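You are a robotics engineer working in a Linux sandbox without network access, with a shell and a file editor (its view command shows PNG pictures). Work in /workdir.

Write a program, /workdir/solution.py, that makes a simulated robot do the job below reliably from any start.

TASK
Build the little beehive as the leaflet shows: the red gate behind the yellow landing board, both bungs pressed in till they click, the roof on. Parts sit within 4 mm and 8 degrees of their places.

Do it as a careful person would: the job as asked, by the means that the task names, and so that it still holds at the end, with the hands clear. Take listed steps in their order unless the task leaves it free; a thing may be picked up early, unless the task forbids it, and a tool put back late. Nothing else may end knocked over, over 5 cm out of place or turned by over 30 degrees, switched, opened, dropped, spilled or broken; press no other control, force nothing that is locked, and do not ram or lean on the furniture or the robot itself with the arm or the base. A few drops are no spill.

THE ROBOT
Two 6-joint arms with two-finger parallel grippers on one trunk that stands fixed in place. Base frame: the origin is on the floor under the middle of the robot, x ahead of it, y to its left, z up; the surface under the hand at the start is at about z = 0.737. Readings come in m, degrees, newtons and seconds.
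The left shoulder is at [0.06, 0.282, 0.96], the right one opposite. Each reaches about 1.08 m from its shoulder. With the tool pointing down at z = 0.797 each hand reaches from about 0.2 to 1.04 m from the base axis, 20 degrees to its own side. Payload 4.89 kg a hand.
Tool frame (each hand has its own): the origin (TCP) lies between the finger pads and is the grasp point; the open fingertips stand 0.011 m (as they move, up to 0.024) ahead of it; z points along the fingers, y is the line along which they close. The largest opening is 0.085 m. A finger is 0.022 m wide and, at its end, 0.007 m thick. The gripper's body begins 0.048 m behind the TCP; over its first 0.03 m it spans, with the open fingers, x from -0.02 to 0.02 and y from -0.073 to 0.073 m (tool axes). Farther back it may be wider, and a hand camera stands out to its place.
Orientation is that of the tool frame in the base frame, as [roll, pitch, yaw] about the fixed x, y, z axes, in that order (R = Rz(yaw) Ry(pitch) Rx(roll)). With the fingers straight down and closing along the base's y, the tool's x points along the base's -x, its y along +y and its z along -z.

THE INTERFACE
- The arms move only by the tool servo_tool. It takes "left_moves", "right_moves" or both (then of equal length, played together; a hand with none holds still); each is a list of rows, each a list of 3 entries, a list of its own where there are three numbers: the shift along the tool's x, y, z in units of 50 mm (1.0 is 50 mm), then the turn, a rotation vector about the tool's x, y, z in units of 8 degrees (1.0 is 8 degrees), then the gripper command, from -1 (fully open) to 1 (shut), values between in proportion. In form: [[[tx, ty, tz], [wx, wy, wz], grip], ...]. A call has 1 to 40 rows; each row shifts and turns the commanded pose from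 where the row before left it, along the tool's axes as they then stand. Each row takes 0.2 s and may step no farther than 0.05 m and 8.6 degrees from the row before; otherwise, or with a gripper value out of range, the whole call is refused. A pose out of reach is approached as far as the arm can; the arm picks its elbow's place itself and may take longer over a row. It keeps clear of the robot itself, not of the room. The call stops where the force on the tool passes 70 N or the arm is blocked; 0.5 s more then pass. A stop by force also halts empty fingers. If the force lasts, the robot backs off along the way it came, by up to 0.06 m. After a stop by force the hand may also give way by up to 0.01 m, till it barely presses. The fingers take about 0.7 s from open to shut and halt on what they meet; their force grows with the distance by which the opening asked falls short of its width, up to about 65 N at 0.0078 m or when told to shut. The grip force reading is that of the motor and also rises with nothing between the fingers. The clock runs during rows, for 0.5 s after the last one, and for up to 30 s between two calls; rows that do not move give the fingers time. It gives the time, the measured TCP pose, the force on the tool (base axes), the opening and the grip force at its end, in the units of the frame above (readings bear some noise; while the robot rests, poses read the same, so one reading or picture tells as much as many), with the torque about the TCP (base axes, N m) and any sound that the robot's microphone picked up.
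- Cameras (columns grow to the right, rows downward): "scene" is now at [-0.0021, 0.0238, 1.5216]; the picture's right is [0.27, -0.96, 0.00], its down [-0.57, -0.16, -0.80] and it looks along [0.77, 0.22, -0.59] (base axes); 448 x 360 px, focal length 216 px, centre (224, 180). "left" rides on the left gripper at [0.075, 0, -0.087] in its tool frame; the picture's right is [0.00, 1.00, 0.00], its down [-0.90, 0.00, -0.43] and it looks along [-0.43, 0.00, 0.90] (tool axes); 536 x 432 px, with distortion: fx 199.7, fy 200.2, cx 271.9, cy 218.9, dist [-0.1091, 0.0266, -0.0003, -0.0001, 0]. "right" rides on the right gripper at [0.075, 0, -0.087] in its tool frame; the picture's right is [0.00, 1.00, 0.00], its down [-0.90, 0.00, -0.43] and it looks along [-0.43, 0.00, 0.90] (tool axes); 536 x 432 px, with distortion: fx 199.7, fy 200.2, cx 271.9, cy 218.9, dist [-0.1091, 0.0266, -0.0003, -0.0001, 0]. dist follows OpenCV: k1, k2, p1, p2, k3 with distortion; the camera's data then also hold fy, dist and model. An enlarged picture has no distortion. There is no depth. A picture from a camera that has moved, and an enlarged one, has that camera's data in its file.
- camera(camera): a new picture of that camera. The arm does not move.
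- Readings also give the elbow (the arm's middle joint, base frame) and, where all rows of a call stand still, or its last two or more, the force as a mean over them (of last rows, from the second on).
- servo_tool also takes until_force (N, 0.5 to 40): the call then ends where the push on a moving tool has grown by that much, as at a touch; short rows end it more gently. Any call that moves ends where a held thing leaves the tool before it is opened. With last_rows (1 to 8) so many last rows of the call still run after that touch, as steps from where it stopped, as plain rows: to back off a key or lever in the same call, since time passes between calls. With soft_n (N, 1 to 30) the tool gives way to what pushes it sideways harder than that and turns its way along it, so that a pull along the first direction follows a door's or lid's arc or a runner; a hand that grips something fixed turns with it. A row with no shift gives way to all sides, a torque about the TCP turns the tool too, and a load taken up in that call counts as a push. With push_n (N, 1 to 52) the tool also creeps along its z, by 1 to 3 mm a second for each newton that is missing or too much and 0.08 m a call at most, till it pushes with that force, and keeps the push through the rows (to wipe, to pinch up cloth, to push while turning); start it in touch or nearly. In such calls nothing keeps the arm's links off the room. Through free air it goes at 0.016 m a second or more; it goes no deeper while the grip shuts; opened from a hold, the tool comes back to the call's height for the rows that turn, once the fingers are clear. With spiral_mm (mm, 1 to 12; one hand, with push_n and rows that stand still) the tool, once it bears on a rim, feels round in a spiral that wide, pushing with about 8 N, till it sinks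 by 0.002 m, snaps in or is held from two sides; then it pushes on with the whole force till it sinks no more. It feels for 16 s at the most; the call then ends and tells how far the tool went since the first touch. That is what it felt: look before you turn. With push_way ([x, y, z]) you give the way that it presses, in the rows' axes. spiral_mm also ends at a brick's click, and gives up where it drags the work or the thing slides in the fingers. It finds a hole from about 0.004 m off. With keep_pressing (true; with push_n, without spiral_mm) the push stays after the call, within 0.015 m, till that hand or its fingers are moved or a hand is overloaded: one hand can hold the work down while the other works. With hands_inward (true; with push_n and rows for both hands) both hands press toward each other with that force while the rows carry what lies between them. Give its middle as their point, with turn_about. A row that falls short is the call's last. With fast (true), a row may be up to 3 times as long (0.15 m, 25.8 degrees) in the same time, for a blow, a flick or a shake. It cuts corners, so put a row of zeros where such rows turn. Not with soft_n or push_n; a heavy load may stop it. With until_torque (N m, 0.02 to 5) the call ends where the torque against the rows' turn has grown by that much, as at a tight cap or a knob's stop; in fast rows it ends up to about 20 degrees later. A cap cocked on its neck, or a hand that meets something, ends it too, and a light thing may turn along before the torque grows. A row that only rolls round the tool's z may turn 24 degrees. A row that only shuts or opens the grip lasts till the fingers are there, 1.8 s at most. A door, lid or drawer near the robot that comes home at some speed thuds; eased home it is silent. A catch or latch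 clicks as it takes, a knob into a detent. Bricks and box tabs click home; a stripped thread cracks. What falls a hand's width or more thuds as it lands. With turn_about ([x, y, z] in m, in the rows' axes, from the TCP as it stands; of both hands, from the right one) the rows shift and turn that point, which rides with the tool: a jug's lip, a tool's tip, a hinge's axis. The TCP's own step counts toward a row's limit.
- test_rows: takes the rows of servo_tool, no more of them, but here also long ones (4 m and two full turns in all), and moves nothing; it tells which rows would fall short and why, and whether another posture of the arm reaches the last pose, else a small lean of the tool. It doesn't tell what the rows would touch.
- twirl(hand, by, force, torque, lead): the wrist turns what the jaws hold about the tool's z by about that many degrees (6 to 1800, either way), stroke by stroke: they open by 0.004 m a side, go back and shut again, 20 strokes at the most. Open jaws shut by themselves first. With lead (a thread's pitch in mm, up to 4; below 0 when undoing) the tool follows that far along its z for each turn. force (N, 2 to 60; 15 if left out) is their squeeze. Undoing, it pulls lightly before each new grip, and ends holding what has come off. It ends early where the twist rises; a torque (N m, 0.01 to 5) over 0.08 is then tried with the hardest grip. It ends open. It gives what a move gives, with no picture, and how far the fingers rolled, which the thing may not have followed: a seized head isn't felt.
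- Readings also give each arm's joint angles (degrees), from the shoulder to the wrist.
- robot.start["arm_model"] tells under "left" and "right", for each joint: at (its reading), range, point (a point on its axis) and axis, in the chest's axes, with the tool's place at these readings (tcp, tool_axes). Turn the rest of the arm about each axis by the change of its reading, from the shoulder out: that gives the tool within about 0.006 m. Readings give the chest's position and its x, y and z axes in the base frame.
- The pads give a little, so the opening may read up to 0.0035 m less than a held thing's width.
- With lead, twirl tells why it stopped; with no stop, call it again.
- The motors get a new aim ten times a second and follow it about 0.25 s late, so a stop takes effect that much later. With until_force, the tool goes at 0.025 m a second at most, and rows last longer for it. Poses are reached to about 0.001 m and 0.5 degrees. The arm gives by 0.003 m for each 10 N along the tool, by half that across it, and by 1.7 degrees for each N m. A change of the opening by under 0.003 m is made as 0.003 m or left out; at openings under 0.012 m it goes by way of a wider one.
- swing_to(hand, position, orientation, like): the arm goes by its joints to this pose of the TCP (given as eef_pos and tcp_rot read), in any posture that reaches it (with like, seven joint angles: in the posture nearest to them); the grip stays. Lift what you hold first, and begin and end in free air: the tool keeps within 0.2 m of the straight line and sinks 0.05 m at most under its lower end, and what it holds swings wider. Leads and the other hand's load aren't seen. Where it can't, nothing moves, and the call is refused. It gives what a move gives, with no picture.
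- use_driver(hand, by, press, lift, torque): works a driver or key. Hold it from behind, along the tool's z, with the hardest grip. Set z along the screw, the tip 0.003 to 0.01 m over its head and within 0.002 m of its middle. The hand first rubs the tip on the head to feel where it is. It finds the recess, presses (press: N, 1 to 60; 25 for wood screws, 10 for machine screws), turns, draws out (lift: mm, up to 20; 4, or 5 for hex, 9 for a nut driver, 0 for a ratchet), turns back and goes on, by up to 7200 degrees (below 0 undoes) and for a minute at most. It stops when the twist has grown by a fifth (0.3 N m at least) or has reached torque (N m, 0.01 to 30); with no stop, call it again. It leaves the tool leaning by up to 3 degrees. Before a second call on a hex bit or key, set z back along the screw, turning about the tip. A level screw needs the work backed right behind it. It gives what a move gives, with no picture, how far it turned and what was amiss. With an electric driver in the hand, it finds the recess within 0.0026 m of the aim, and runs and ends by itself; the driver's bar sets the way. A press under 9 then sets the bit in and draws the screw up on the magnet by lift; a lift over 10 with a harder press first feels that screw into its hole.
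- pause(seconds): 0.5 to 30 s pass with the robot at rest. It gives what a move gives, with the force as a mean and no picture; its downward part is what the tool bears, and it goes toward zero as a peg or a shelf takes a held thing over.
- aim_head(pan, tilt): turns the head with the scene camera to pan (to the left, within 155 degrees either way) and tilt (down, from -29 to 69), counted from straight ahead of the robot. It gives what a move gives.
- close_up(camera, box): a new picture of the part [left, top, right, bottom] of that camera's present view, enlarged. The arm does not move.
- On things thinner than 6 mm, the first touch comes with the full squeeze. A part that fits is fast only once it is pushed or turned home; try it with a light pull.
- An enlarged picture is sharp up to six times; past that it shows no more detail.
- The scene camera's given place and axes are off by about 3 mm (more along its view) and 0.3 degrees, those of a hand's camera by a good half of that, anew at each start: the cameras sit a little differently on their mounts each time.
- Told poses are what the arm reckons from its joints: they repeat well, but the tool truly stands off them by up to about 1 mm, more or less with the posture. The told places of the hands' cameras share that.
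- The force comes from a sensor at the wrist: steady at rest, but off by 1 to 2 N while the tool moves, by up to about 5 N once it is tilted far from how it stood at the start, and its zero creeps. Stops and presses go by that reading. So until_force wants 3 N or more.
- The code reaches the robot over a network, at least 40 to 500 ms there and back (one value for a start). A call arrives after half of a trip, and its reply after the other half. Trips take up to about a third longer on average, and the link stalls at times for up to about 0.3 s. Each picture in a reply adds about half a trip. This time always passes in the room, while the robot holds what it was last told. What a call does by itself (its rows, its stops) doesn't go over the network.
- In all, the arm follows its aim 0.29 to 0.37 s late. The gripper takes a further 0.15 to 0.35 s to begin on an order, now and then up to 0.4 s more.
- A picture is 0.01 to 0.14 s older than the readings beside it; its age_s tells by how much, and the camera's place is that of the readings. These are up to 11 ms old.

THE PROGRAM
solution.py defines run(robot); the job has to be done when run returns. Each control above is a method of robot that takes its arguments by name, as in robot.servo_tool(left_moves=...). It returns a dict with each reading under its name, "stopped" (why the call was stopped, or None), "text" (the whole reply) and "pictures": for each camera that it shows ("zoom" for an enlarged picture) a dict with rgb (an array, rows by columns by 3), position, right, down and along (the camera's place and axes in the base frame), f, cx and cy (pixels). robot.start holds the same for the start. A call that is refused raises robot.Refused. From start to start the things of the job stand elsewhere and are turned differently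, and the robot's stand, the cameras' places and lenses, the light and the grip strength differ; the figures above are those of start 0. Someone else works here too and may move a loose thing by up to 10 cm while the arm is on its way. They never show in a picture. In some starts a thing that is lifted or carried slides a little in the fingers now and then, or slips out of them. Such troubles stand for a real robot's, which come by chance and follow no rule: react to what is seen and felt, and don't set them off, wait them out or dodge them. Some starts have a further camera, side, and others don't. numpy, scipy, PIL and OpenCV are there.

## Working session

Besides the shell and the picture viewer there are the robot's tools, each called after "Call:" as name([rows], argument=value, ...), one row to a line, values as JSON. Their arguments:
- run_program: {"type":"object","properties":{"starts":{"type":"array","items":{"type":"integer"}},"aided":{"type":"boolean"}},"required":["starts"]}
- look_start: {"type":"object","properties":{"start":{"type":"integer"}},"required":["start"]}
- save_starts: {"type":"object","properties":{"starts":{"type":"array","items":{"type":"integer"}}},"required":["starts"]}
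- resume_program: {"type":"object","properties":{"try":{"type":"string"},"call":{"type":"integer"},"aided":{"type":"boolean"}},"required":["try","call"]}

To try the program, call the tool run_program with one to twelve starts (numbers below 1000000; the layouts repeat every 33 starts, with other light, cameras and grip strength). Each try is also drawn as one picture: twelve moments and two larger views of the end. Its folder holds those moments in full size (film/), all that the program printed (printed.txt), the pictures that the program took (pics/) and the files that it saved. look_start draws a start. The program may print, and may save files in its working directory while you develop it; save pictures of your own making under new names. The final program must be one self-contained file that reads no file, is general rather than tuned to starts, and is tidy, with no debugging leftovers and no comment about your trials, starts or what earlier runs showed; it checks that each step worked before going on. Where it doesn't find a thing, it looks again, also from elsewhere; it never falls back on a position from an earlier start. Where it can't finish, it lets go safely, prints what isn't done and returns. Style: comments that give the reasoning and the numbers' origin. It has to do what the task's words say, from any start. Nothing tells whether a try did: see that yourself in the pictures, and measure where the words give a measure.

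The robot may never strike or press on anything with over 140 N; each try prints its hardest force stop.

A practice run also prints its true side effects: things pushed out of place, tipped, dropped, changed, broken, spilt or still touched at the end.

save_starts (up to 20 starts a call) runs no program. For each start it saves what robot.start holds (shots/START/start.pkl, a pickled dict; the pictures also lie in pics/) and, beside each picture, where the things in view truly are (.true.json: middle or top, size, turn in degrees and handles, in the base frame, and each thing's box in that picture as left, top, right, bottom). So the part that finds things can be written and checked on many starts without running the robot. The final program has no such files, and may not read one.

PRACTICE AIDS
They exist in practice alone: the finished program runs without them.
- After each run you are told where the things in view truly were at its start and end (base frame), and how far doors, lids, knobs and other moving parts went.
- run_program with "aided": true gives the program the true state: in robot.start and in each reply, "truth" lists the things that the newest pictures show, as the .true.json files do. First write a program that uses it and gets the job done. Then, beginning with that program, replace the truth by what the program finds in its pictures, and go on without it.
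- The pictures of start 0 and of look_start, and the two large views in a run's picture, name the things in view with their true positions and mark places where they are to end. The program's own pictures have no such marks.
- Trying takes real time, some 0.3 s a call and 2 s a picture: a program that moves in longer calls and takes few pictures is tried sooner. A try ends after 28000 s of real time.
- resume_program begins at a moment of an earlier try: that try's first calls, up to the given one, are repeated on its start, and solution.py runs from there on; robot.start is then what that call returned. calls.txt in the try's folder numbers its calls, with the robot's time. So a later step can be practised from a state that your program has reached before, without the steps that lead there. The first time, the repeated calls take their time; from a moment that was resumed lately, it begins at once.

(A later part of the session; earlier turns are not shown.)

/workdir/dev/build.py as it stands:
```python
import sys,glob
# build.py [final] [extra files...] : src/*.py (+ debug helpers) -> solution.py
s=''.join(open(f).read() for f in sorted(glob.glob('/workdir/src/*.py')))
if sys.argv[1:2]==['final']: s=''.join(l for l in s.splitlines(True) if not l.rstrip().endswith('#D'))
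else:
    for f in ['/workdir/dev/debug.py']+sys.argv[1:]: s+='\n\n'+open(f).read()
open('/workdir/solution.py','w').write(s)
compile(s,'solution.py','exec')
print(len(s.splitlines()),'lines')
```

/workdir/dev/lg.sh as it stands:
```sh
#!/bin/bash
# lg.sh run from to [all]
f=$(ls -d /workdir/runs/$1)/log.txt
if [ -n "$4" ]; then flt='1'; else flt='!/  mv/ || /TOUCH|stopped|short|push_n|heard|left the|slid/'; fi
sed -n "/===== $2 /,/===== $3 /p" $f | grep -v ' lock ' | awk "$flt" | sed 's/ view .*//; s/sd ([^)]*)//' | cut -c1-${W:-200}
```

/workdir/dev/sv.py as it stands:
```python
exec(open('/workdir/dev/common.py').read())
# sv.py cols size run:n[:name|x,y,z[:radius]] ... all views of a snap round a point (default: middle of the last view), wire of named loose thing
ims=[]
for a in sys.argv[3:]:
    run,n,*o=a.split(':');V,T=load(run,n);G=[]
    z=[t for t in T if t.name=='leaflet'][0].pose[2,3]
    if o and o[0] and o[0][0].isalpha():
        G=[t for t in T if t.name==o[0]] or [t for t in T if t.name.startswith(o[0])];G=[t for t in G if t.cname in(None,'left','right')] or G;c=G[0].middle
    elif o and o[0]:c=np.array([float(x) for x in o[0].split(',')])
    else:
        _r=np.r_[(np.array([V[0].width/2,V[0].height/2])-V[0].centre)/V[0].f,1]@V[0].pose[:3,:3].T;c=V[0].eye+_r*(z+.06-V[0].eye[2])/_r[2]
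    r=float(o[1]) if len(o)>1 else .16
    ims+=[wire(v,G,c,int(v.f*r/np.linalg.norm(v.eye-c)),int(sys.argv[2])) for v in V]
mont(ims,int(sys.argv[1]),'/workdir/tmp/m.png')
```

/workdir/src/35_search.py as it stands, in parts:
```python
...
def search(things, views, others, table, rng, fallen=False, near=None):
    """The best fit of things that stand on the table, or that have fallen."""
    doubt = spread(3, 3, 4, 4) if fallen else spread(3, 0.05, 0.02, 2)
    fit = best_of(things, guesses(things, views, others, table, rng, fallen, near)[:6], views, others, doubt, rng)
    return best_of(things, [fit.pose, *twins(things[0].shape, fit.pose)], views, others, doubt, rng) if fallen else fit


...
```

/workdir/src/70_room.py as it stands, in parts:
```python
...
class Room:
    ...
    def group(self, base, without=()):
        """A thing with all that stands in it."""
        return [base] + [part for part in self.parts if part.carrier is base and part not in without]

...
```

```bash
cd /workdir && awk -F'[[|]' '$2>=536 && $2<=576' runs/025_start188/log.txt | grep -v "lock\|lookouts" | cut -c1-200; python3 dev/sv.py 3 440 $(for n in $(awk -F'[[|]' '$2>=555 && $2<=590' runs/025_start188/log.txt | grep -o "snap [0-9]*" | cut -d' ' -f2 | sed -n '1p;3p'); do echo 025_start188:$n:0.84,0.2,0.9:0.1; done)
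```

```text
[536|70]   mv r 9 {'until_force': 12} [ 865.2 -282.6  981.6] (0.5 0.8 -0.2 | -0.02 0.10 -0.00) F [ 1.4 -1.  -2.4] w 33.9  
[540|70]   mv r 16  [ 820.5  198.8 1006.8] (-0.9 0.8 -1.0 | -0.26 0.13 -0.01) F [ 1. -1. -2.] w 33.9  
[540|72] snap 52 study feeder [0.81 0.82] sd (0.2 0.2 0.1 | 0.10 0.14 0.13) dhold (-2.2 0.7 1.7 | 0.09 1.45 -0.59) dbase (-0.6 -0.9 0.7 | 0.01 0.03 -0.24) view (-1.4 0.5 -0.9 | -0.43 -0.07 -0.22)
[543|72]   mv r 4 {'until_force': 5} [818.  195.7 982.2] (0.6 -0.6 -0.3 | 0.04 0.02 0.07) F [ 1.7  0.1 -0.9] w 33.9  
[543|73] snap 53 study feeder [0.81 0.82] sd (0.2 0.2 0.1 | 0.10 0.12 0.19) dhold (-0.1 -1.1 0.1 | 0.47 0.07 1.49) dbase (-0.3 -0.3 0.6 | -0.02 0.01 -0.35) view (-1.4 0.6 -0.8 | -0.33 -0.05 -0.48)
[546|73]   mv r 2  [816.9 197.1 982.6] (-0.3 -0.3 0.1 | -0.08 0.10 -0.07) F [ 2.  -0.1 -1. ] w 33.9  
[546|73] off at entry (0.4 -0.6 0.1 | -0.11 -0.07 -0.07)
[553|73]   mv r 33 {'until_force': 5} [817.4 197.4 897.3] (0.5 0.3 7.3 | -0.00 0.00 0.00) F [ 1.8 -0.3 -0.2] w 33.9 stopped in row 32 (right hand): TOUCH; the commanded pose now lies on the row's line
[553|73] lowered to 18.8 drop 11.500000000000002
[554|73]   mv r 6 {'until_force': 5} [817.7 197.4 897.3] (0.3 0.0 7.3 | -0.01 0.10 -0.00) F [1.6 0.1 0. ] w 33.9 stopped in row 5 (right hand): TOUCH; the commanded pose now lies on the row's line, as
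[554|73] lowered to 18.8 drop 11.500000000000002
[557|73]   mv r 12  [817.2 197.3 983.1] (-0.5 -0.1 0.6 | 0.01 -0.10 0.00) F [ 1.3 -0.4 -3. ] w 33.9  
[561|73]   mv l 14  [ 788.2  395.6 1070.5] (0.4 -0.2 -0.2 | 0.24 -0.03 -0.11) F [ 2.7 -1.   1.1] w 0.0  
[561|75] snap 54 study feeder [0.86 0.84] sd (0.2 0.1 0.1 | 0.06 0.11 0.13) dhold (0.6 -0.8 -2.7 | 0.65 -0.63 0.59) dbase (0.8 1.0 0.1 | -0.03 0.02 0.08) view (-1.0 1.1 -1.1 | -0.13 -0.12 -0.44)
[564|75]   mv r 2  [819.8 199.  981.4] (-0.2 -0.3 0.0 | 0.11 -0.10 0.03) F [ 2.  -0.5 -2.3] w 33.9  
[564|75] off at entry (0.0 -0.0 0.1 | 0.11 0.10 0.03)
[572|75]   mv r 33 {'until_force': 5} [820.2 199.6 888.9] (0.4 0.6 0.0 | 0.01 -0.10 0.00) F [ 0.5 -0.7  0.3] w 33.9  
[572|75] lowered to 11.5 drop 11.500000000000002
[573|75]   mv r 3  [820.  199.5 888.6]  F [ 1.2 -1.1  1.6] w 36.7  
[575|75]   mv r 7  [820.2 199.3 933.3] (0.2 -0.2 -0.3 | 0.12 0.12 0.04) F [ 1.5 -0.5 -1.2] w 36.7  
[575|77] snap 55 study feeder [0.8  0.92] sd (1.6 0.6 0.3 | 0.19 0.98 0.15) dpart (-3.3 -0.5 5.2 | -0.12 -0.37 0.97) dbase (0.7 0.3 0.7 | -0.00 -0.01 0.35) view (-0.3 0.3 -0.4 | -0.04 -0.13 -0.02)
[575|77] seated (-0.6 3.7 5.1 | -0.37 0.12 0.94) [4.43 5.72 0.85]
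```

View /workdir/tmp/m.png

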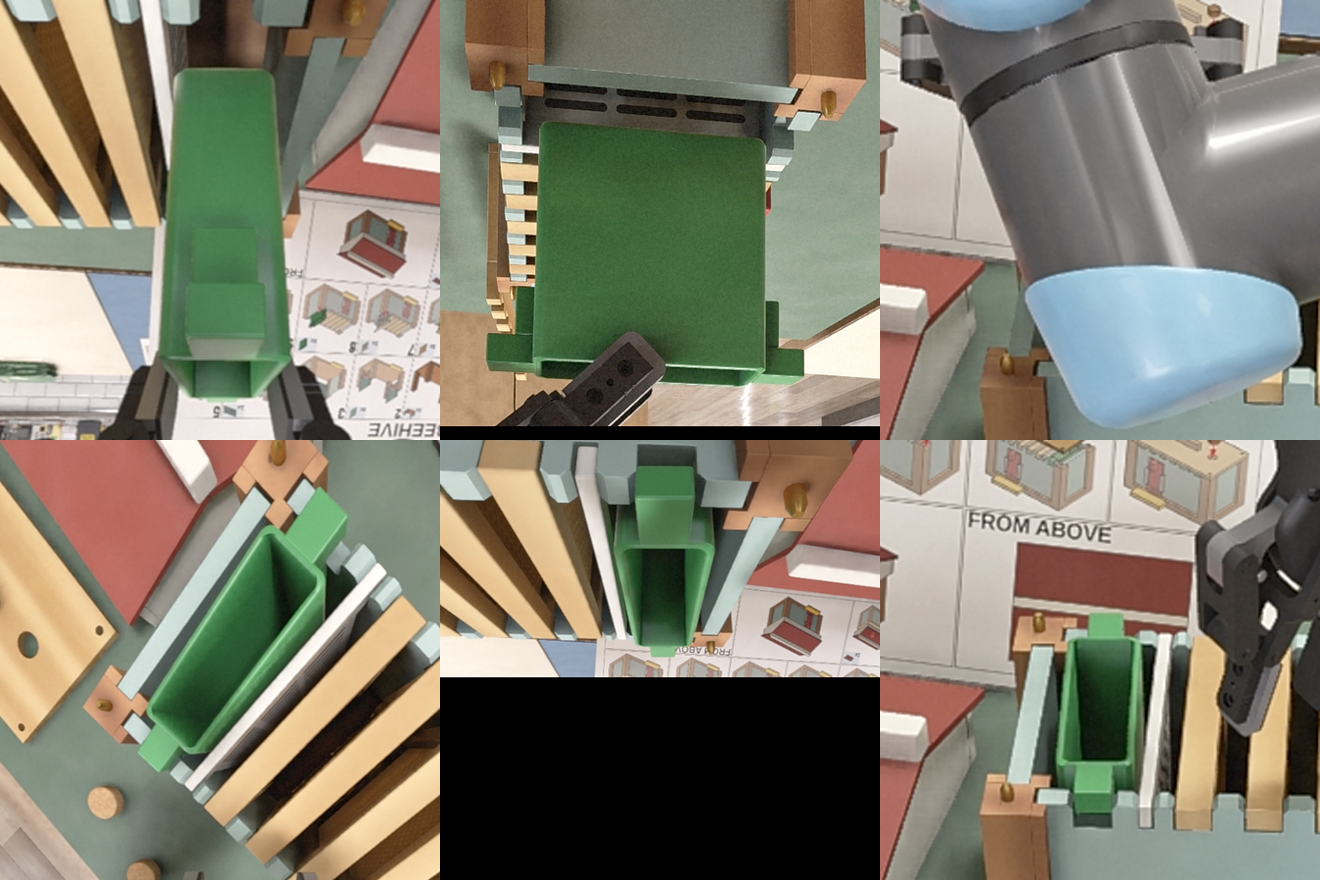

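```bash
cd /workdir && python3 dev/build.py && cp -r src tmp/src_029
```

```text
2760 lines
```

Call:
run_program(starts=[170,203,212,213,215,217])

```text
start 170: the program ran to its end; ended at 761 s after 428 calls; force stops 0; side effects: none; picture: runs/029_start170/film.png
truly, at the start (base frame, m): hive floor middle [0.906, 0.151, 0.816], turned -96.0 degrees; end wall middle [0.73, -0.062, 0.81], turned -85.0 degrees; end wall middle [0.742, -0.198, 0.81], turned -85.0 degrees; plain long wall middle [0.691, -0.134, 0.81], turned -85.0 degrees; numbered long wall middle [0.643, -0.139, 0.81], turned -85.0 degrees; entrance gate middle [0.667, 0.071, 0.798], turned -105.0 degrees; wax frame middle [0.889, -0.064, 0.822], turned -81.0 degrees; wax frame middle [0.894, -0.098, 0.822], turned -81.0 degrees; wax frame middle [0.9, -0.131, 0.822], turned -81.0 degrees; wax frame middle [0.905, -0.165, 0.822], turned -81.0 degrees; wax frame middle [0.911, -0.199, 0.822], turned -81.0 degrees; queen excluder middle [0.916, -0.23, 0.816], turned -81.0 degrees; syrup feeder middle [0.923, -0.27, 0.822], turned -81.0 degrees; crown board middle [0.71, 0.418, 0.757], turned -90.0 degrees; hive roof middle [0.907, 0.473, 0.786], turned -89.0 degrees; cork bung middle [0.76, 0.185, 0.755], turned -97.0 degrees
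truly, at the end (base frame, m): hive floor middle [0.894, 0.148, 0.816], turned -79.0 degrees; end wall middle [0.889, 0.262, 0.82], turned -169.0 degrees; end wall middle [0.929, 0.038, 0.82], turned 11.0 degrees; plain long wall middle [0.969, 0.161, 0.82], turned -79.0 degrees; numbered long wall middle [0.845, 0.139, 0.82], turned -79.0 degrees; entrance gate middle [0.825, 0.176, 0.808], turned -79.0 degrees; wax frame middle [0.892, 0.236, 0.828], turned -80.0 degrees; wax frame middle [0.898, 0.206, 0.828], turned -80.0 degrees; wax frame middle [0.905, 0.175, 0.828], turned -80.0 degrees; wax frame middle [0.911, 0.145, 0.828], turned -80.0 degrees; wax frame middle [0.916, 0.114, 0.828], turned -80.0 degrees; queen excluder middle [0.92, 0.094, 0.822], turned -80.0 degrees; syrup feeder middle [0.923, 0.07, 0.828], turned -80.0 degrees; crown board middle [0.909, 0.151, 0.89], turned 101.0 degrees; hive roof middle [0.909, 0.15, 0.91], turned 101.0 degrees; cork bung middle [0.923, 0.077, 0.889], turned -156.0 degrees
The hive is built.

start 203: the program ran to its end; ended at 734 s after 402 calls; force stops 0; side effects: none; picture: runs/029_start203/film.png
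truly, at the start (base frame, m): hive floor middle [0.906, 0.151, 0.807], turned -96.0 degrees; end wall middle [0.73, -0.062, 0.801], turned -85.0 degrees; end wall middle [0.742, -0.198, 0.801], turned -85.0 degrees; plain long wall middle [0.691, -0.134, 0.801], turned -85.0 degrees; numbered long wall middle [0.643, -0.139, 0.801], turned -85.0 degrees; entrance gate middle [0.667, 0.071, 0.789], turned -105.0 degrees; wax frame middle [0.889, -0.064, 0.813], turned -81.0 degrees; wax frame middle [0.894, -0.098, 0.813], turned -81.0 degrees; wax frame middle [0.9, -0.131, 0.813], turned -81.0 degrees; wax frame middle [0.905, -0.165, 0.813], turned -81.0 degrees; wax frame middle [0.911, -0.199, 0.813], turned -81.0 degrees; queen excluder middle [0.916, -0.23, 0.807], turned -81.0 degrees; syrup feeder middle [0.923, -0.27, 0.813], turned -81.0 degrees; crown board middle [0.71, 0.418, 0.748], turned -90.0 degrees; hive roof middle [0.907, 0.473, 0.777], turned -89.0 degrees; cork bung middle [0.76, 0.185, 0.746], turned -97.0 degrees
truly, at the end (base frame, m): hive floor middle [0.894, 0.147, 0.807], turned -79.0 degrees; end wall middle [0.887, 0.262, 0.811], turned -169.0 degrees; end wall middle [0.931, 0.039, 0.811], turned 11.0 degrees; plain long wall middle [0.968, 0.163, 0.811], turned -79.0 degrees; numbered long wall middle [0.845, 0.139, 0.811], turned -79.0 degrees; entrance gate middle [0.825, 0.176, 0.799], turned -79.0 degrees; wax frame middle [0.892, 0.237, 0.819], turned -79.0 degrees; wax frame middle [0.899, 0.207, 0.819], turned -79.0 degrees; wax frame middle [0.904, 0.176, 0.819], turned -79.0 degrees; wax frame middle [0.909, 0.145, 0.819], turned -79.0 degrees; wax frame middle [0.916, 0.116, 0.819], turned -79.0 degrees; queen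 excluder middle [0.92, 0.095, 0.813], turned -79.0 degrees; syrup feeder middle [0.923, 0.071, 0.819], turned -79.0 degrees; crown board middle [0.908, 0.151, 0.881], turned -79.0 degrees; hive roof middle [0.91, 0.15, 0.901], turned -79.0 degrees; cork bung middle [0.894, 0.225, 0.88], turned 14.0 degrees
Setback: the crown board is not where it was
The hive is built.

start 212: the program ran to its end; ended at 1027 s after 485 calls; force stops 0; side effects: none; picture: runs/029_start212/film.png
truly, at the start (base frame, m): hive floor middle [0.884, 0.149, 0.82], turned -67.0 degrees; end wall middle [0.755, -0.07, 0.814], turned -85.0 degrees; end wall middle [0.768, -0.205, 0.814], turned -85.0 degrees; plain long wall middle [0.717, -0.142, 0.814], turned -85.0 degrees; numbered long wall middle [0.668, -0.147, 0.814], turned -85.0 degrees; entrance gate middle [0.718, 0.112, 0.752], turned -82.0 degrees; wax frame middle [0.88, -0.062, 0.826], turned -64.0 degrees; wax frame middle [0.895, -0.092, 0.826], turned -64.0 degrees; wax frame middle [0.91, -0.123, 0.826], turned -64.0 degrees; wax frame middle [0.925, -0.154, 0.826], turned -64.0 degrees; wax frame middle [0.939, -0.184, 0.826], turned -64.0 degrees; queen excluder middle [0.953, -0.213, 0.82], turned -64.0 degrees; syrup feeder middle [0.97, -0.249, 0.826], turned -64.0 degrees; crown board middle [0.698, 0.474, 0.761], turned -74.0 degrees; hive roof middle [0.907, 0.487, 0.79], turned -83.0 degrees; cork bung middle [0.633, 0.213, 0.759], turned -102.0 degrees
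truly, at the end (base frame, m): hive floor middle [0.883, 0.15, 0.82], turned -68.0 degrees; end wall middle [0.853, 0.261, 0.824], turned -158.0 degrees; end wall middle [0.94, 0.051, 0.824], turned -158.0 degrees; plain long wall middle [0.952, 0.18, 0.824], turned -68.0 degrees; numbered long wall middle [0.836, 0.132, 0.824], turned -68.0 degrees; entrance gate middle [0.809, 0.164, 0.812], turned -68.0 degrees; wax frame middle [0.863, 0.238, 0.832], turned -68.0 degrees; wax frame middle [0.874, 0.209, 0.832], turned -68.0 degrees; wax frame middle [0.886, 0.181, 0.832], turned -68.0 degrees; wax frame middle [0.898, 0.152, 0.832], turned -68.0 degrees; wax frame middle [0.91, 0.123, 0.832], turned -67.0 degrees; queen excluder middle [0.917, 0.103, 0.826], turned -68.0 degrees; syrup feeder middle [0.926, 0.082, 0.832], turned -68.0 degrees; crown board middle [0.896, 0.157, 0.894], turned 112.0 degrees; hive roof middle [0.897, 0.156, 0.913], turned -68.0 degrees; cork bung middle [0.868, 0.226, 0.893], turned 30.0 degrees
Setback: the numbered long wall slipped out of the fingers
Setback: the excluder slipped out of the fingers
The hive is built.

start 213: the program ran to its end; ended at 1632 s after 923 calls; force stops 0; side effects: none; picture: runs/029_start213/film.png
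truly, at the start (base frame, m): hive floor middle [0.869, 0.107, 0.805], turned -5.0 degrees; end wall middle [0.674, -0.068, 0.8], turned -83.0 degrees; end wall middle [0.69, -0.204, 0.8], turned -83.0 degrees; plain long wall middle [0.637, -0.141, 0.8], turned -83.0 degrees; numbered long wall middle [0.589, -0.147, 0.8], turned -83.0 degrees; entrance gate middle [0.676, 0.059, 0.787], turned -71.0 degrees; wax frame middle [0.942, -0.069, 0.811], turned -116.0 degrees; wax frame middle [0.927, -0.099, 0.811], turned -116.0 degrees; wax frame middle [0.912, -0.13, 0.811], turned -116.0 degrees; wax frame middle [0.897, -0.16, 0.811], turned -116.0 degrees; wax frame middle [0.882, -0.191, 0.811], turned -116.0 degrees; queen excluder middle [0.868, -0.219, 0.805], turned -116.0 degrees; syrup feeder middle [0.85, -0.255, 0.811], turned -116.0 degrees; crown board middle [0.743, 0.438, 0.746], turned 88.0 degrees; hive roof middle [0.94, 0.422, 0.776], turned -94.0 degrees; cork bung middle [0.713, 0.208, 0.744], turned -105.0 degrees
truly, at the end (base frame, m): hive floor middle [0.861, 0.106, 0.805], turned 13.0 degrees; end wall middle [0.747, 0.095, 0.81], turned -77.0 degrees; end wall middle [0.969, 0.146, 0.81], turned -77.0 degrees; plain long wall middle [0.843, 0.18, 0.81], turned 13.0 degrees; numbered long wall middle [0.871, 0.057, 0.81], turned 13.0 degrees; entrance gate middle [0.836, 0.036, 0.797], turned 13.0 degrees; wax frame middle [0.772, 0.101, 0.817], turned 13.0 degrees; wax frame middle [0.832, 0.114, 0.817], turned -167.0 degrees; wax frame middle [0.862, 0.122, 0.817], turned -167.0 degrees; queen excluder middle [0.913, 0.132, 0.811], turned -167.0 degrees; syrup feeder middle [0.936, 0.138, 0.817], turned -167.0 degrees; crown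 board middle [0.858, 0.12, 0.88], turned -167.0 degrees; hive roof middle [0.859, 0.12, 0.899], turned -167.0 degrees; cork bung middle [0.931, 0.137, 0.879], turned -124.0 degrees; cork bung middle [0.785, 0.104, 0.879], turned 157.0 degrees
Setback: the excluder slipped out of the fingers
Setback: the excluder has not been found
Setback: the excluder is not where it was
Setback: the excluder was missed by the fingers
The hive is built.

start 215: the program ran to its end; ended at 795 s after 394 calls; force stops 0; side effects: none; picture: runs/029_start215/film.png
truly, at the start (base frame, m): hive floor middle [0.86, 0.069, 0.813], turned -12.0 degrees; end wall middle [0.721, -0.212, 0.807], turned -95.0 degrees; end wall middle [0.708, -0.348, 0.807], turned -95.0 degrees; plain long wall middle [0.67, -0.276, 0.807], turned -95.0 degrees; numbered long wall middle [0.621, -0.271, 0.807], turned -95.0 degrees; entrance gate middle [0.647, -0.034, 0.795], turned -99.0 degrees; wax frame middle [0.837, -0.167, 0.819], turned -77.0 degrees; wax frame middle [0.845, -0.2, 0.819], turned -77.0 degrees; wax frame middle [0.853, -0.233, 0.819], turned -77.0 degrees; wax frame middle [0.861, -0.266, 0.819], turned -77.0 degrees; wax frame middle [0.869, -0.299, 0.819], turned -77.0 degrees; queen excluder middle [0.876, -0.33, 0.813], turned -77.0 degrees; syrup feeder middle [0.885, -0.369, 0.819], turned -77.0 degrees; crown board middle [0.699, 0.379, 0.754], turned -95.0 degrees; hive roof middle [0.923, 0.348, 0.783], turned -96.0 degrees; cork bung middle [0.689, 0.153, 0.752], turned -153.0 degrees
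truly, at the end (base frame, m): hive floor middle [0.813, 0.055, 0.813], turned -38.0 degrees; end wall middle [0.731, 0.136, 0.817], turned -128.0 degrees; end wall middle [0.911, -0.004, 0.817], turned 52.0 degrees; plain long wall middle [0.859, 0.115, 0.817], turned -38.0 degrees; numbered long wall middle [0.781, 0.015, 0.817], turned -38.0 degrees; entrance gate middle [0.742, 0.029, 0.805], turned -38.0 degrees; wax frame middle [0.752, 0.12, 0.825], turned -38.0 degrees; wax frame middle [0.777, 0.101, 0.825], turned -38.0 degrees; wax frame middle [0.8, 0.081, 0.825], turned -38.0 degrees; wax frame middle [0.825, 0.063, 0.825], turned -38.0 degrees; wax frame middle [0.849, 0.043, 0.825], turned -38.0 degrees; queen excluder middle [0.865, 0.031, 0.819], turned -38.0 degrees; syrup feeder middle [0.885, 0.017, 0.825], turned -38.0 degrees; crown board middle [0.822, 0.067, 0.887], turned 142.0 degrees; hive roof middle [0.823, 0.067, 0.907], turned -38.0 degrees; cork bung middle [0.881, 0.021, 0.886], turned -174.0 degrees
The hive is built.

start 217: the program ran to its end; ended at 944 s after 446 calls; force stops 0; side effects: none; picture: runs/029_start217/film.png
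truly, at the start (base frame, m): hive floor middle [0.753, 0.283, 0.818], turned -79.0 degrees; end wall middle [0.687, 0.006, 0.813], turned -85.0 degrees; end wall middle [0.7, -0.129, 0.813], turned -85.0 degrees; plain long wall middle [0.649, -0.066, 0.813], turned -85.0 degrees; numbered long wall middle [0.6, -0.07, 0.813], turned -85.0 degrees; entrance gate middle [0.557, 0.196, 0.773], turned 36.0 degrees; wax frame middle [0.792, 0.078, 0.824], turned -50.0 degrees; wax frame middle [0.813, 0.052, 0.824], turned -50.0 degrees; wax frame middle [0.835, 0.026, 0.824], turned -50.0 degrees; wax frame middle [0.857, 0.0, 0.824], turned -50.0 degrees; wax frame middle [0.879, -0.026, 0.824], turned -50.0 degrees; queen excluder middle [0.899, -0.051, 0.818], turned -50.0 degrees; syrup feeder middle [0.925, -0.082, 0.824], turned -50.0 degrees; crown board middle [0.575, 0.557, 0.759], turned -79.0 degrees; hive roof middle [0.777, 0.619, 0.789], turned -84.0 degrees; cork bung middle [0.578, 0.368, 0.757], turned 25.0 degrees
truly, at the end (base frame, m): hive floor middle [0.752, 0.284, 0.818], turned -79.0 degrees; end wall middle [0.744, 0.398, 0.823], turned -169.0 degrees; end wall middle [0.79, 0.175, 0.823], turned -169.0 degrees; plain long wall middle [0.826, 0.299, 0.823], turned -79.0 degrees; numbered long wall middle [0.703, 0.275, 0.823], turned -79.0 degrees; entrance gate middle [0.682, 0.312, 0.81], turned -79.0 degrees; wax frame middle [0.749, 0.373, 0.83], turned 101.0 degrees; wax frame middle [0.755, 0.343, 0.83], turned -79.0 degrees; wax frame middle [0.761, 0.312, 0.83], turned -79.0 degrees; wax frame middle [0.769, 0.282, 0.83], turned -79.0 degrees; wax frame middle [0.773, 0.252, 0.83], turned -79.0 degrees; queen excluder middle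 [0.778, 0.231, 0.824], turned -79.0 degrees; syrup feeder middle [0.782, 0.208, 0.83], turned -79.0 degrees; crown board middle [0.767, 0.287, 0.893], turned 101.0 degrees; hive roof middle [0.768, 0.287, 0.912], turned -79.0 degrees; cork bung middle [0.782, 0.214, 0.892], turned -43.0 degrees
Setback: the gate is the other way round
Setback: the gate is the other way round
The hive is built.
```

```bash
cd /workdir && cat > dev/bungs.py <<'EOF'
import glob,re,sys,numpy as np
for f in sorted(glob.glob(f'runs/{sys.argv[1]}*/log.txt')):
    name=None;cur=[];out=[]
    for l in open(f):
        m=re.search(r'===== \d+ (.*)',l)
        if m:name=m.group(1)
        if name!='bung':continue
        m=re.search(r"mv (\w) \d+ \{'(push_n|until_force)': (\d+)\} \[(.*?)\].*F \[(.*?)\] w 0",l)
        if m:cur.append((m.group(1),int(m.group(3)),np.array(m.group(4).split(),float),np.array(m.group(5).split(),float),'snap' in l))
        elif cur and 'seated' in l:
            out.append((cur,l[l.rindex('['):].strip()));cur=[]
    for cur,s in out[:4]:
        if len(cur)<2:continue
        lat=max(np.hypot(*(c[3]-cur[0][3])[:2])/c[3][2] for c in cur[1:])
        sh=np.array([60,420 if cur[0][0]=='l' else -420])
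        print(f.split('/')[1],cur[0][0],round(np.linalg.norm(cur[0][2][:2]-sh)),'N',cur[-1][1],cur[-1][4],'lat',round(lat,2),'drift',round(max(np.hypot(*(c[2]-cur[0][2])[:2]) for c in cur),1))
EOF
python3 dev/bungs.py 029; W=130 dev/lg.sh 029_start217 4 5 | grep -E "route|find|search|SETBACK|study" | head -24;  W=130 dev/lg.sh 029_start213 10 11 | grep -E "route|find|SETBACK" | head -50
```

```text
029_start170 l 856 N 42 True lat 0.17 drift 0.6
029_start170 l 932 N 42 True lat 0.07 drift 2.0
029_start203 l 857 N 42 True lat 0.17 drift 0.7
029_start203 l 931 N 32 True lat 0.13 drift 0.8
029_start212 l 829 N 42 True lat 0.18 drift 0.7
029_start212 l 930 N 32 True lat 0.07 drift 1.8
029_start213 l 790 N 32 True lat 0.22 drift 0.5
029_start213 l 922 N 32 True lat 0.08 drift 1.6
029_start215 l 766 N 32 True lat 0.2 drift 0.4
029_start215 l 918 N 42 True lat 0.14 drift 1.6
029_start217 l 694 N 42 True lat 0.23 drift 0.3
029_start217 l 750 N 22 True lat 0.14 drift 0.6
[255|50] route gate 1.81 [('left', 'tcp 0 -10 101 z 0.0 -0.5 -0.9 x 0 -1 0')]
[266|50] snap 22 study gate [0.96]  dpart (1.0 0.1 -0.9 | -0.24 0.18 -0.08)
[266|51] search gate [(0.92, 0.39)]
[266|51] search gate [(0.67, 0.29), (0.93, 0.47), (0.67, 0.3)]
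[266|51] SETBACK the gate is the other way round
[272|52] route gate 5.0 [('right', 'tcp 0 14 15 z 0.0 -1.0 0.0 x 0 0 1'), ('left', 'tcp 0 -20 95 z 0.0 0.3 -1.0 x 0 -1 -0')]
[281|52] snap 24 study gate [0.97]  dpart (0.2 0.5 -0.3 | -0.32 -1.56 -0.63)
[281|52] search gate [(0.95, 0.43)]
[281|53] search gate [(0.77, 0.34), (0.94, 0.45), (0.81, 0.36)]
[292|53] route gate 3.0 [('right', 'tcp 0 14 15 z -0.0 -1.0 0.0 x 0 0 1'), ('left', 'tcp 0 -20 95 z 0.0 0.3 -1.0 x 0 -1 -0')]
[300|53] snap 25 study gate [0.78]  dhold (0.4 -0.0 0.9 | 0.38 0.33 -0.03)
[300|53] search gate [(0.72, 0.41)]
[300|53] search gate [(0.84, 0.5), (0.94, 0.63), (0.69, 0.39)]
[300|53] SETBACK the gate is the other way round
[306|54] route gate 8.64 [('right', 'tcp -0 14 75 z 0.0 -1.0 0.0 x 0 -0 -1'), ('left', 'tcp 0 -14 25 z 0.0 1.0 -0.0 x 0 -0 -1'), (
[322|54] snap 27 study gate [0.94]  dhold (0.0 -0.1 0.3 | -0.36 -0.19 0.06)
[322|54] search gate [(0.8, 0.52)]
[322|54] search gate [(0.64, 0.34), (0.68, 0.34), (0.6, 0.27)]
[339|54] route gate 3.12 [('left', 'tcp -0 -14 25 z -0.0 1.0 -0.0 x 0 -0 -1'), ('right', 'tcp 0 -25 94 z 0.0 0.5 -0.9 x 0 -1 -1')]
[354|54] snap 28 study gate [0.97]  dhold (0.1 0.0 -0.2 | 0.28 0.25 0.26)
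[354|54] search gate [(0.91, 0.59)]
[354|55] search gate [(0.84, 0.43), (0.78, 0.44), (0.78, 0.4)]
[379|56] snap 29 study gate [0.94 0.95]  dhold (-0.4 -0.6 -0.8 | -0.53 0.05 -0.21) dbase (-0.1 -0.2 -0.1 | -0.03 0.03 0.02)
[384|57] snap 30 study gate [0.94 0.95]  dhold (0.0 0.4 -0.1 | 0.37 0.01 0.16) dbase (-0.0 0.1 -0.0 | -0.02 0.03 0.00)
[512|70] route excluder 2.25 [('left', 'tcp 0 -17 11 z 0.0 0.7 -0.7 x 0 -1 -1')]
[535|71] SETBACK the excluder slipped out of the fingers
[540|73] find excluder False 0.44 fallen None [1001.8  -552.82  790.  ] [ 0. -0.  1.]
[553|81] find excluder False 0.35 fallen None [ 887.22 -234.11  790.  ] [-0.  0.  1.]
[575|87] find excluder False 0.25 fallen None [1183.62 -385.16  829.84] [-0.68  0.17 -0.72]
[599|94] find excluder False 0.3 fallen None [988.43  72.44 945.56] [-0.99 -0.16  0.02]
[625|101] find excluder False 0.32 fallen None [992.46 153.82 913.8 ] [-0.72 -0.68 -0.13]
[648|108] find excluder False 0.36 fallen None [1031.79  718.9   816.37] [ 1.    0.08 -0.  ]
[670|115] find excluder False 0.29 fallen None [ 977.73 -547.22  802.55] [-0.67 -0.59 -0.44]
[691|123] find excluder False 0.23 fallen None [538.74 -40.52 789.99] [0. 0. 1.]
[713|130] find excluder False 0.38 fallen None [ 788.18 -245.25  767.55] [-0.97 -0.22  0.07]
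[737|137] find excluder False 0.25 fallen None [537.98 -54.4  789.9 ] [-0. -0.  1.]
[761|145] find excluder False 0.44 fallen None [690.67 763.95 842.41] [ 1.    0.02 -0.04]
[785|152] find excluder False 0.41 fallen None [ 838.57 -513.88  735.78] [-1.    0.01  0.02]
[797|152] SETBACK the excluder has not been found
[797|155] find excluder False 0.42 fallen None [1001.36 -552.28  790.  ] [ 0. -0.  1.]
[810|162] find excluder False 0.34 fallen None [ 898.65 -237.63  789.96] [-0.  0.  1.]
[830|169] find excluder False 0.41 fallen None [1057.61 -539.54  780.24] [-0.91 -0.08  0.4 ]
[852|177] find excluder False 0.37 fallen None [977.12  69.07 955.61] [-0.33  0.08 -0.94]
[876|183] find excluder False 0.5 fallen None [972.45 165.11 921.54] [ 0.54  0.73 -0.43]
[896|190] find excluder False 0.39 fallen None [1016.89  713.36  825.2 ] [1.   0.   0.04]
[919|197] find excluder False 0.44 fallen None [ 890.02 -520.23  732.28] [ 1.   -0.06 -0.04]
[944|204] find excluder False 0.2 fallen None [877.51 218.09 790.  ] [ 0. -0.  1.]
[965|211] find excluder False 0.33 fallen None [593.85 462.31 775.96] [ 0.95 -0.03  0.31]
[985|218] find excluder False 0.49 fallen None [ 915.05 -200.02  802.71] [ 0.31  0.95 -0.05]
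[1007|225] find excluder False 0.32 fallen None [654.71 728.41 839.28] [-0.54  0.   -0.84]
[1030|232] find excluder True 0.5 fallen None [ 741.33 -506.13  735.15] [ 1.   -0.01  0.02]
[1042|233] route excluder 10.84 [('right', 'tcp -2 70 -6 z -0.9 -0.5 0.0 x -1 1 0'), ('left', 'tcp 0 0 13 z 0.0 0.5 -0.9 x 0 -1 -1
[1047|234] SETBACK the excluder is not where it was
[1051|236] find excluder False 0.53 fallen None [1185.23 -418.71  823.87] [0.01 0.45 0.89]
[1068|243] find excluder False 0.36 fallen None [ 979.55 -534.51  754.64] [ 0.96 -0.   -0.27]
[1094|249] find excluder False 0.36 fallen None [ 997.24 -528.03  747.24] [-0.98 -0.01 -0.21]
[1116|256] find excluder False 0.39 fallen None [1079.28   98.68  789.87] [0.49 0.86 0.12]
[1137|263] find excluder False 0.47 fallen None [974.12 521.66 986.39] [ 0.91 -0.36 -0.21]
[1160|270] find excluder True 0.54 fallen None [ 885.65 -235.78  790.04] [-0.  0.  1.]
[1174|271] route excluder 11.9 [('right', 'tcp 0 60 9 z 0.0 0.3 -1.0 x 0 -1 -0'), ('left', 'tcp 0 -33 10 z 0.0 0.9 -0.5 x 0 -1 -1'
[1190|272] SETBACK the excluder was missed by the fingers
[1194|274] find excluder False 0.46 fallen None [1001.31 -551.94  790.  ] [0. 0. 1.]
[1211|280] find excluder False 0.41 fallen None [ 886.51 -234.38  789.95] [ 0. -0.  1.]
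[1234|287] find excluder False 0.23 fallen None [ 963.42 -537.35  790.06] [-0. -0.  1.]
[1255|294] find excluder False 0.27 fallen None [1119.58   72.96  866.37] [ 0.1  -0.13 -0.99]
[1277|301] find excluder False 0.32 fallen None [989.79 521.27 900.25] [0.08 1.   0.05]
[1296|308] find excluder True 0.88 fallen None [ 862.41 -227.43  807.98] [ 0.   -0.04  1.  ]
[1307|310] route excluder 10.07 [('right', 'tcp 0 36 16 z 0.0 0.5 -0.9 x 0 1 1'), ('left', 'tcp 0 -57 10 z 0.0 0.9 -0.5 x 0 -1 -1'
[1328|310] route excluder 8.05 [('right', 'tcp -0 36 16 z 0.0 0.5 -0.9 x 0 1 1'), ('left', 'tcp 0 -57 7 z 0.0 0.9 -0.5 x 0 -1 -1')
```

```bash
cd /workdir && awk -F'[[|]' '$2>=526 && $2<=554' runs/029_start213/log.txt | grep -v "lock\|lookouts" | cut -c1-170; grep -E "^\[(1160|1211|1296)\|" runs/029_start213/log.txt | cut -c1-150; python3 dev/sv.py 3 400 $(for n in $(grep -E "^\[(553|1211|1296)\|" runs/029_start213/log.txt | grep -o "snap [0-9]*" | cut -d' ' -f2); do echo 029_start213:$n:0.875,-0.23,0.8:0.13; done)
```

```text
[526|71]   mv l 3 {'until_force': 6} [ 832.6 -202.5  893.9] (0.2 -0.3 -0.3 | 0.03 -0.23 -0.09) F [-1.7 -0.6 -1.8] w 13.6  
[528|71]   mv l 4 {'until_force': 5} [ 852.9 -211.6  871.2] (-0.1 0.8 -0.2 | 0.04 0.09 -0.00) F [-1.2 -0.6 -1.5] w 13.6  
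[530|71]   mv l 3  [ 852.9 -211.6  871.1]  F [-1.2 -0.8 -1.3] w 5.9  
[535|71]   mv l 10 {'until_force': 12} [ 853.5 -212.5  968.3] (0.6 -0.9 -27.7 | 0.04 0.09 -0.00) F [-1.6 -0.9 -1.7] w 0.0 stopped in row 8 (left hand): the held thing lef
[535|71] SETBACK the excluder slipped out of the fingers
[540|71]   mv l 24  [ 499.   549.4 1169.8] (-1.0 -0.6 -0.2 | -0.15 -0.28 -0.00) F [ 0.7 -0.8  0. ] w 0.0  
[540|72] search excluder [(0.44, 0.12), (0.2, 0.03), (0.27, 0.04), (0.18, 0.02), (0.18, 0.02), (0.41, 0.1)]
[540|72] search excluder [(0.29, 0.04)]
[540|72] search excluder [(0.23, 0.01)]
[540|73] search excluder [(0.13, 0.01), (0.24, 0.04), (0.17, 0.02), (0.17, 0.02), (0.14, 0.01), (0.36, 0.08)]
[540|73] search excluder [(0.46, 0.1), (0.43, 0.09), (0.43, 0.09), (0.45, 0.1)]
[540|73] find excluder False 0.44 fallen None [1001.8  -552.82  790.  ] [ 0. -0.  1.]
[540|73] snap 50 stock
[549|73]   mv r 14  [ 849.2 -223.9 1052.2] (-0.2 -0.2 -1.2 | -0.01 0.04 0.20) F [ 0.7 -0.3  0.1] w 19.5  
[553|74]   mv r 10  [ 790.2 -136.7  998.7] (0.0 0.0 1.0 | -0.16 -0.04 -0.22) F [ 1.2 -1.9  1.7] w 19.5  
[553|77] search excluder [(0.27, 0.07), (0.24, 0.06), (0.35, 0.12), (0.26, 0.06), (0.35, 0.11), (0.32, 0.1)]
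[553|77] search excluder [(0.19, 0.05)]
[553|77] search excluder [(0.17, 0.01)]
[553|80] search excluder [(0.28, 0.11), (0.2, 0.06), (0.25, 0.09), (0.23, 0.08), (0.22, 0.07), (0.27, 0.11)]
[553|81] search excluder [(0.27, 0.11), (0.3, 0.11), (0.32, 0.12), (0.29, 0.12)]
[553|81] find excluder False 0.35 fallen None [ 887.22 -234.11  790.  ] [-0.  0.  1.]
[553|81] snap 51 stock
[1160|263]   mv r 19  [ 689.  -157.9  907.8] (0.8 -0.8 -0.5 | 0.05 -0.27 0.42) F [0.3 0.1 1.3] w 36.3  
[1160|266] search excluder [(0.33, 0.09), (0.54, 0.23), (0.51, 0.21), (0.46, 0.16), (0.37, 0.12), (0.45, 0.16)]
[1160|266] search excluder [(0.17, 0.03)]
[1160|266] search excluder [(0.13, 0.0)]
[1160|270] search excluder [(0.84, 0.24), (0.13, 0.02), (0.16, 0.03), (0.12, 0.02), (0.19, 0.04), (0.17, 0.03)]
[1160|270] search excluder [(0.84, 0.24), (0.67, 0.2), (0.67, 0.2), (0.84, 0.24)]
[1160|270] find excluder True 0.54 fallen None [ 885.65 -235.78  790.04] [-0.  0.  1.]
[1160|270] snap 80 stock
[1211|274]   mv r 25  [ 701.3 -125.7  909.6] (-0.6 -0.9 0.3 | -0.22 0.03 0.10) F [ 0.9 -2.1  1.7] w 13.9  
[1211|277] search excluder [(0.28, 0.07), (0.27, 0.07), (0.41, 0.15), (0.41, 0.16), (0.36, 0.12), (0.41, 0.16)]
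[1211|277] search excluder [(0.21, 0.06)]
[1211|277] search excluder [(0.11, 0.0)]
[1211|280] search excluder [(0.32, 0.14), (0.32, 0.13), (0.31, 0.14), (0.27, 0.1), (0.28, 0.1), (0.27, 0.09)]
[1211|280] search excluder [(0.32, 0.14), (0.34, 0.13), (0.34, 0.13), (0.32, 0.14)]
[1211|280] find excluder False 0.41 fallen None [ 886.51 -234.38  789.95] [ 0. -0.  1.]
[1211|281] snap 83 stock
[1296|301]   mv r 2  [ 869.9 -158.7 1023.4] (0.1 0.1 -0.0 | -0.14 0.21 -0.07) F [0.8 0.  0.7] w 13.9  
[1296|304] search excluder [(0.54, 0.28), (0.52, 0.28), (0.61, 0.31), (0.58, 0.31), (0.51, 0.25), (0.49, 0.24)]
[1296|304] search excluder [(0.09, 0.01)]
[1296|304] search excluder [(0.17, 0.01)]
[1296|307] search excluder [(0.84, 0.85), (0.63, 0.49), (0.85, 0.86), (0.77, 0.77), (0.84, 0.81), (0.7, 0.66)]
[1296|308] search excluder [(0.88, 0.92), (0.52, 0.33), (0.49, 0.29), (0.88, 0.92)]
[1296|308] find excluder True 0.88 fallen None [ 862.41 -227.43  807.98] [ 0.   -0.04  1.  ]
[1296|308] snap 87 stock
```

View /workdir/tmp/m.png

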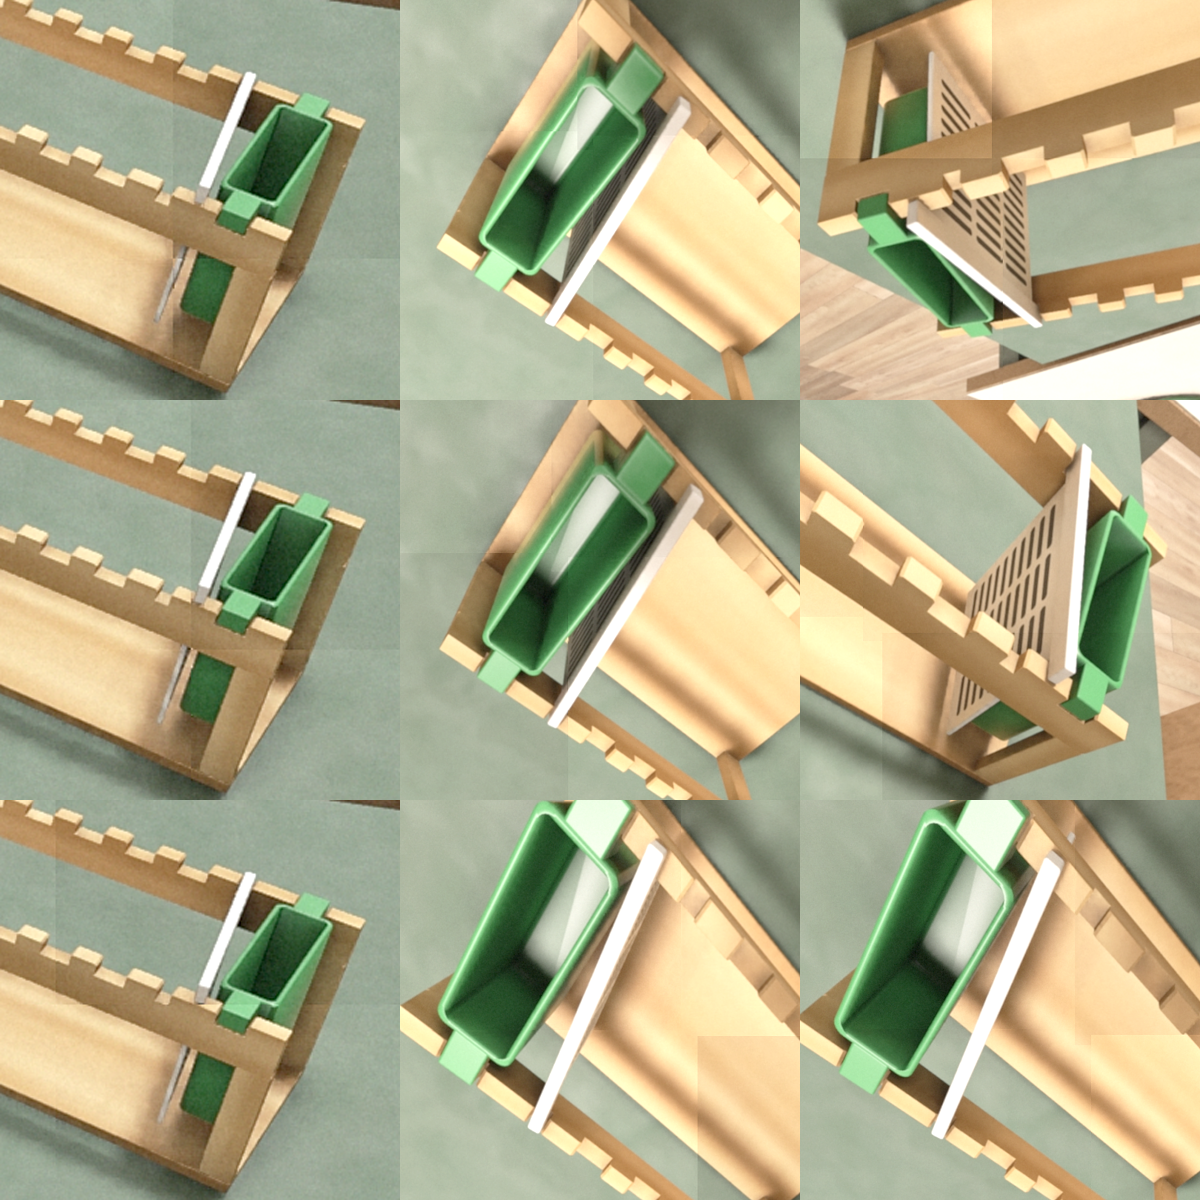

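```bash
cd /workdir && sed -n '/^def align(/,/^def align_view/p' src/*.py; sed -n '/^Fit = /,$p' src/35_search.py; cat dev/ft.py | head -30
```

```text
def align(things, views, others, doubt, rng):
    """Shift things as one body to where their edges suit the pictures best.

    This is a random search that narrows down, so that it is not caught by the
    nearest of several parallel edges as a plain fit would be.
    """
    found = outlines(things, views, others)
    if not found:
        return
    pivot = things[0].middle
    rates = np.vstack([o.rates(pivot) for o in found]) * doubt
    weights = np.concatenate([o.weights for o in found])
    reach = 2.5 * np.percentile(np.linalg.norm(rates, axis=1), 90) + MM
    cells = np.linspace(-reach, reach, 161)
    cell = cells[1] - cells[0]
    table = []
    for o in found:
        offsets, strength, _ = o.probe(min(reach * o.scale.max(), 120))
        strength = ndimage.maximum_filter1d(strength, 1 + int(cell * np.median(o.scale) / o.STEP), axis=1)
        columns = np.rint((cells * o.scale[:, None] - offsets[0]) / o.STEP).astype(int)
        table.append(np.take_along_axis(strength, np.clip(columns, 0, len(offsets) - 1), axis=1))
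    table = np.vstack(table)
    rows = rng.permutation(len(table))[:500]
    table, rates, weights = table[rows], rates[rows] / cell, weights[rows] / weights[rows].sum()
    steps = np.vstack([np.zeros(6), rng.normal(size=(1500, 6))])
    for width in (0.3, 0.2, 0.13, 0.08, 0.05, 0.03):
        blur = max(width * 32, 0.4 * MM / cell)  # 32 cells are one standard deviation
        kernel = -0.5 * (np.arange(-int(3 * blur), int(3 * blur) + 1) / blur) ** 2
        soft = np.exp(ndimage.grey_dilation(np.log(table + 1e-3), structure=kernel[None]))
        soft[:, [0, -1]] = 0
        columns = np.clip(np.rint(steps @ rates.T + 80).astype(int), 0, 160)
        scores = soft[np.arange(len(soft)), columns] @ weights - 0.003 * (steps ** 2).sum(1)
        best = steps[np.argsort(-scores)[:40]]
        steps = np.vstack([best, np.repeat(best, 20, 0) + width * rng.normal(size=(800, 6))])
    move_things(things, nudge(best[0] * doubt, pivot))


def align_view(view, things, others, millimetres, rng):
Fit = collections.namedtuple("Fit", "quality weight pose")


def best_of(things, poses, views, others, doubt, rng):
    """Fit things from each of some first guesses, and return the best fit."""
    fits = []
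    for pose in poses:
        put(things, pose)
        align(things, views, others, doubt, rng)
        refine([(things, doubt)], views, others, (2.0, 1.2, 0.8), fixed_views=True)
        share, length = agreement(things, views, others)
        quality = share * ramp(length, 0, 1.5 * things[0].shape.radius) * colour_share(things, views, others)
        quality *= ramp(intrusion(things[0], set(others) - set(things)), 0.5, 0.2)
        fits.append(Fit(quality, quality ** 2 * length, things[0].pose))
    note('search', things[0].name, [(round(float(f.quality), 2), round(float(f.weight), 2)) for f in fits])  #D
    return max(fits, key=lambda fit: fit.weight)


def twins(shape, pose):
    """The other poses in which a board fills nearly the same space: turned over, or turned round if it is square."""
    turns = [turn(axis, 180) for axis in "xyz"]
    _, width, height = shape.high - shape.low
    if abs(width - height) < 15 * MM:
        turns += [turn("x", 90), turn("x", -90)]
    return [pose @ shift(z=shape.middle[2]) @ T @ shift(z=-shape.middle[2]) for T in turns]


def search(things, views, others, table, rng, fallen=False, near=None):
    """The best fit of things that stand on the table, or that have fallen."""
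    doubt = spread(3, 3, 4, 4) if fallen else spread(3, 0.05, 0.02, 2)
    fit = best_of(things, guesses(things, views, others, table, rng, fallen, near)[:6], views, others, doubt, rng)
    return best_of(things, [fit.pose, *twins(things[0].shape, fit.pose)], views, others, doubt, rng) if fallen else fit


def search_in_hand(part, tool, views, others, rng):
    """The like for a part that has slid or swung between the pads of a tool."""
    looks = Looks([part], rng)
    slides = np.arange(-24, 25, 3) * MM
    poses = np.array([tool @ shift(x, 0, z) for x in slides for z in slides])[:, None] @ np.array(
        [turn("y", angle) @ inverse(tool) @ part.pose for angle in range(-60, 61, 3)])
    poses = poses.reshape(-1, 4, 4)
    scores = sum(looks.scores(poses[:, :3, :3], poses[:, :3] @ np.r_[looks.middle, 1], Evidence(view, others), 2.5 * MM)
                 for view in views)
    return best_of([part], poses[np.argsort(-scores)[[0, 3, 10, 30]]], views, others, spread(2, 2, 2, 2), rng)
exec(open('/workdir/dev/common.py').read())
import os
exec(os.environ.get('X',''))
def note(*a):pass
C=[('019_start132',90,'bung',(.78,.107,.882)),('019_start132',93,'bung',(.78,.107,.882)),('014_start17',45,'frame',(.84,-.176,.876)),('015_start52',51,'frame',(.87,-.02,.88)),('015_start52',58,'excluder',(.77,.2,.88)),('015_start52',61,'excluder',(.77,.2,.88)),('015_start52',64,'excluder',(.77,.2,.88)),('015_start52',67,'excluder',(.77,.2,.88)),('015_start34',7,'end wall',(.69,-.085,.806)),
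('015_start42',16,'plain long wall',(.731,.242,.761)),('015_start50',64,'crown board',(.836,.088,.881)),('015_start50',88,'roof',(.849,.079,.902)),('015_start33',82,'crown board',(.643,.324,.766))]
import re
for run in ('015_start33','015_start52','015_start36','019_start134','019_start136','019_start138'):
    L=open(f'/workdir/runs/{run}/log.txt').read()
    for m in re.finditer(r"find (bung|excluder|gate|frame|feeder|[a-z]* long wall) True \S+ fallen None \[([^\]]*)\](?:.*\n)+?.*snap (\d+) stock",L):
        c=(run,int(m.group(3)),m.group(1),tuple(float(x)/1000 for x in m.group(2).split()))
        if c[:2] not in [d[:2] for d in C]:C.append(c)
ims=[]
for k,(run,n,name,true) in enumerate(C):
    if k%2!=int(sys.argv[1]):continue
    V,T=load(run,n);c=[t for t in T if t.name==name and t.cname is None and (name!='bung' or np.linalg.norm(t.middle-true)<.02)]
    g=c[0] if c else Thing(name,shape_named(name),place());T=[t for t in T if t is not g]
    z=[t for t in T if t.name=='leaflet'][0].pose[2,3];tb=Table(load(run,3)[0][0],z)
    near=np.r_[(true or (.78,.19))[:2],z];out=[]
    for s in range(3):
        g.pose=shift(*(np.array(true)+np.random.default_rng(k+s).normal(0,.025,3)))@turn('z',-70 if name=='excluder' else s*40)
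        t0=time.time();f=search([g],V,T,tb,np.random.default_rng(s),True,near);g.pose=f.pose
        out.append(f'{f.quality:.2f} '+(f'd{np.linalg.norm(g.middle-true)*1000:.0f}' if true else str((g.middle*1000).round())))
    print(run[-3:],n,name[:5],*out,end='; ',flush=True)
```

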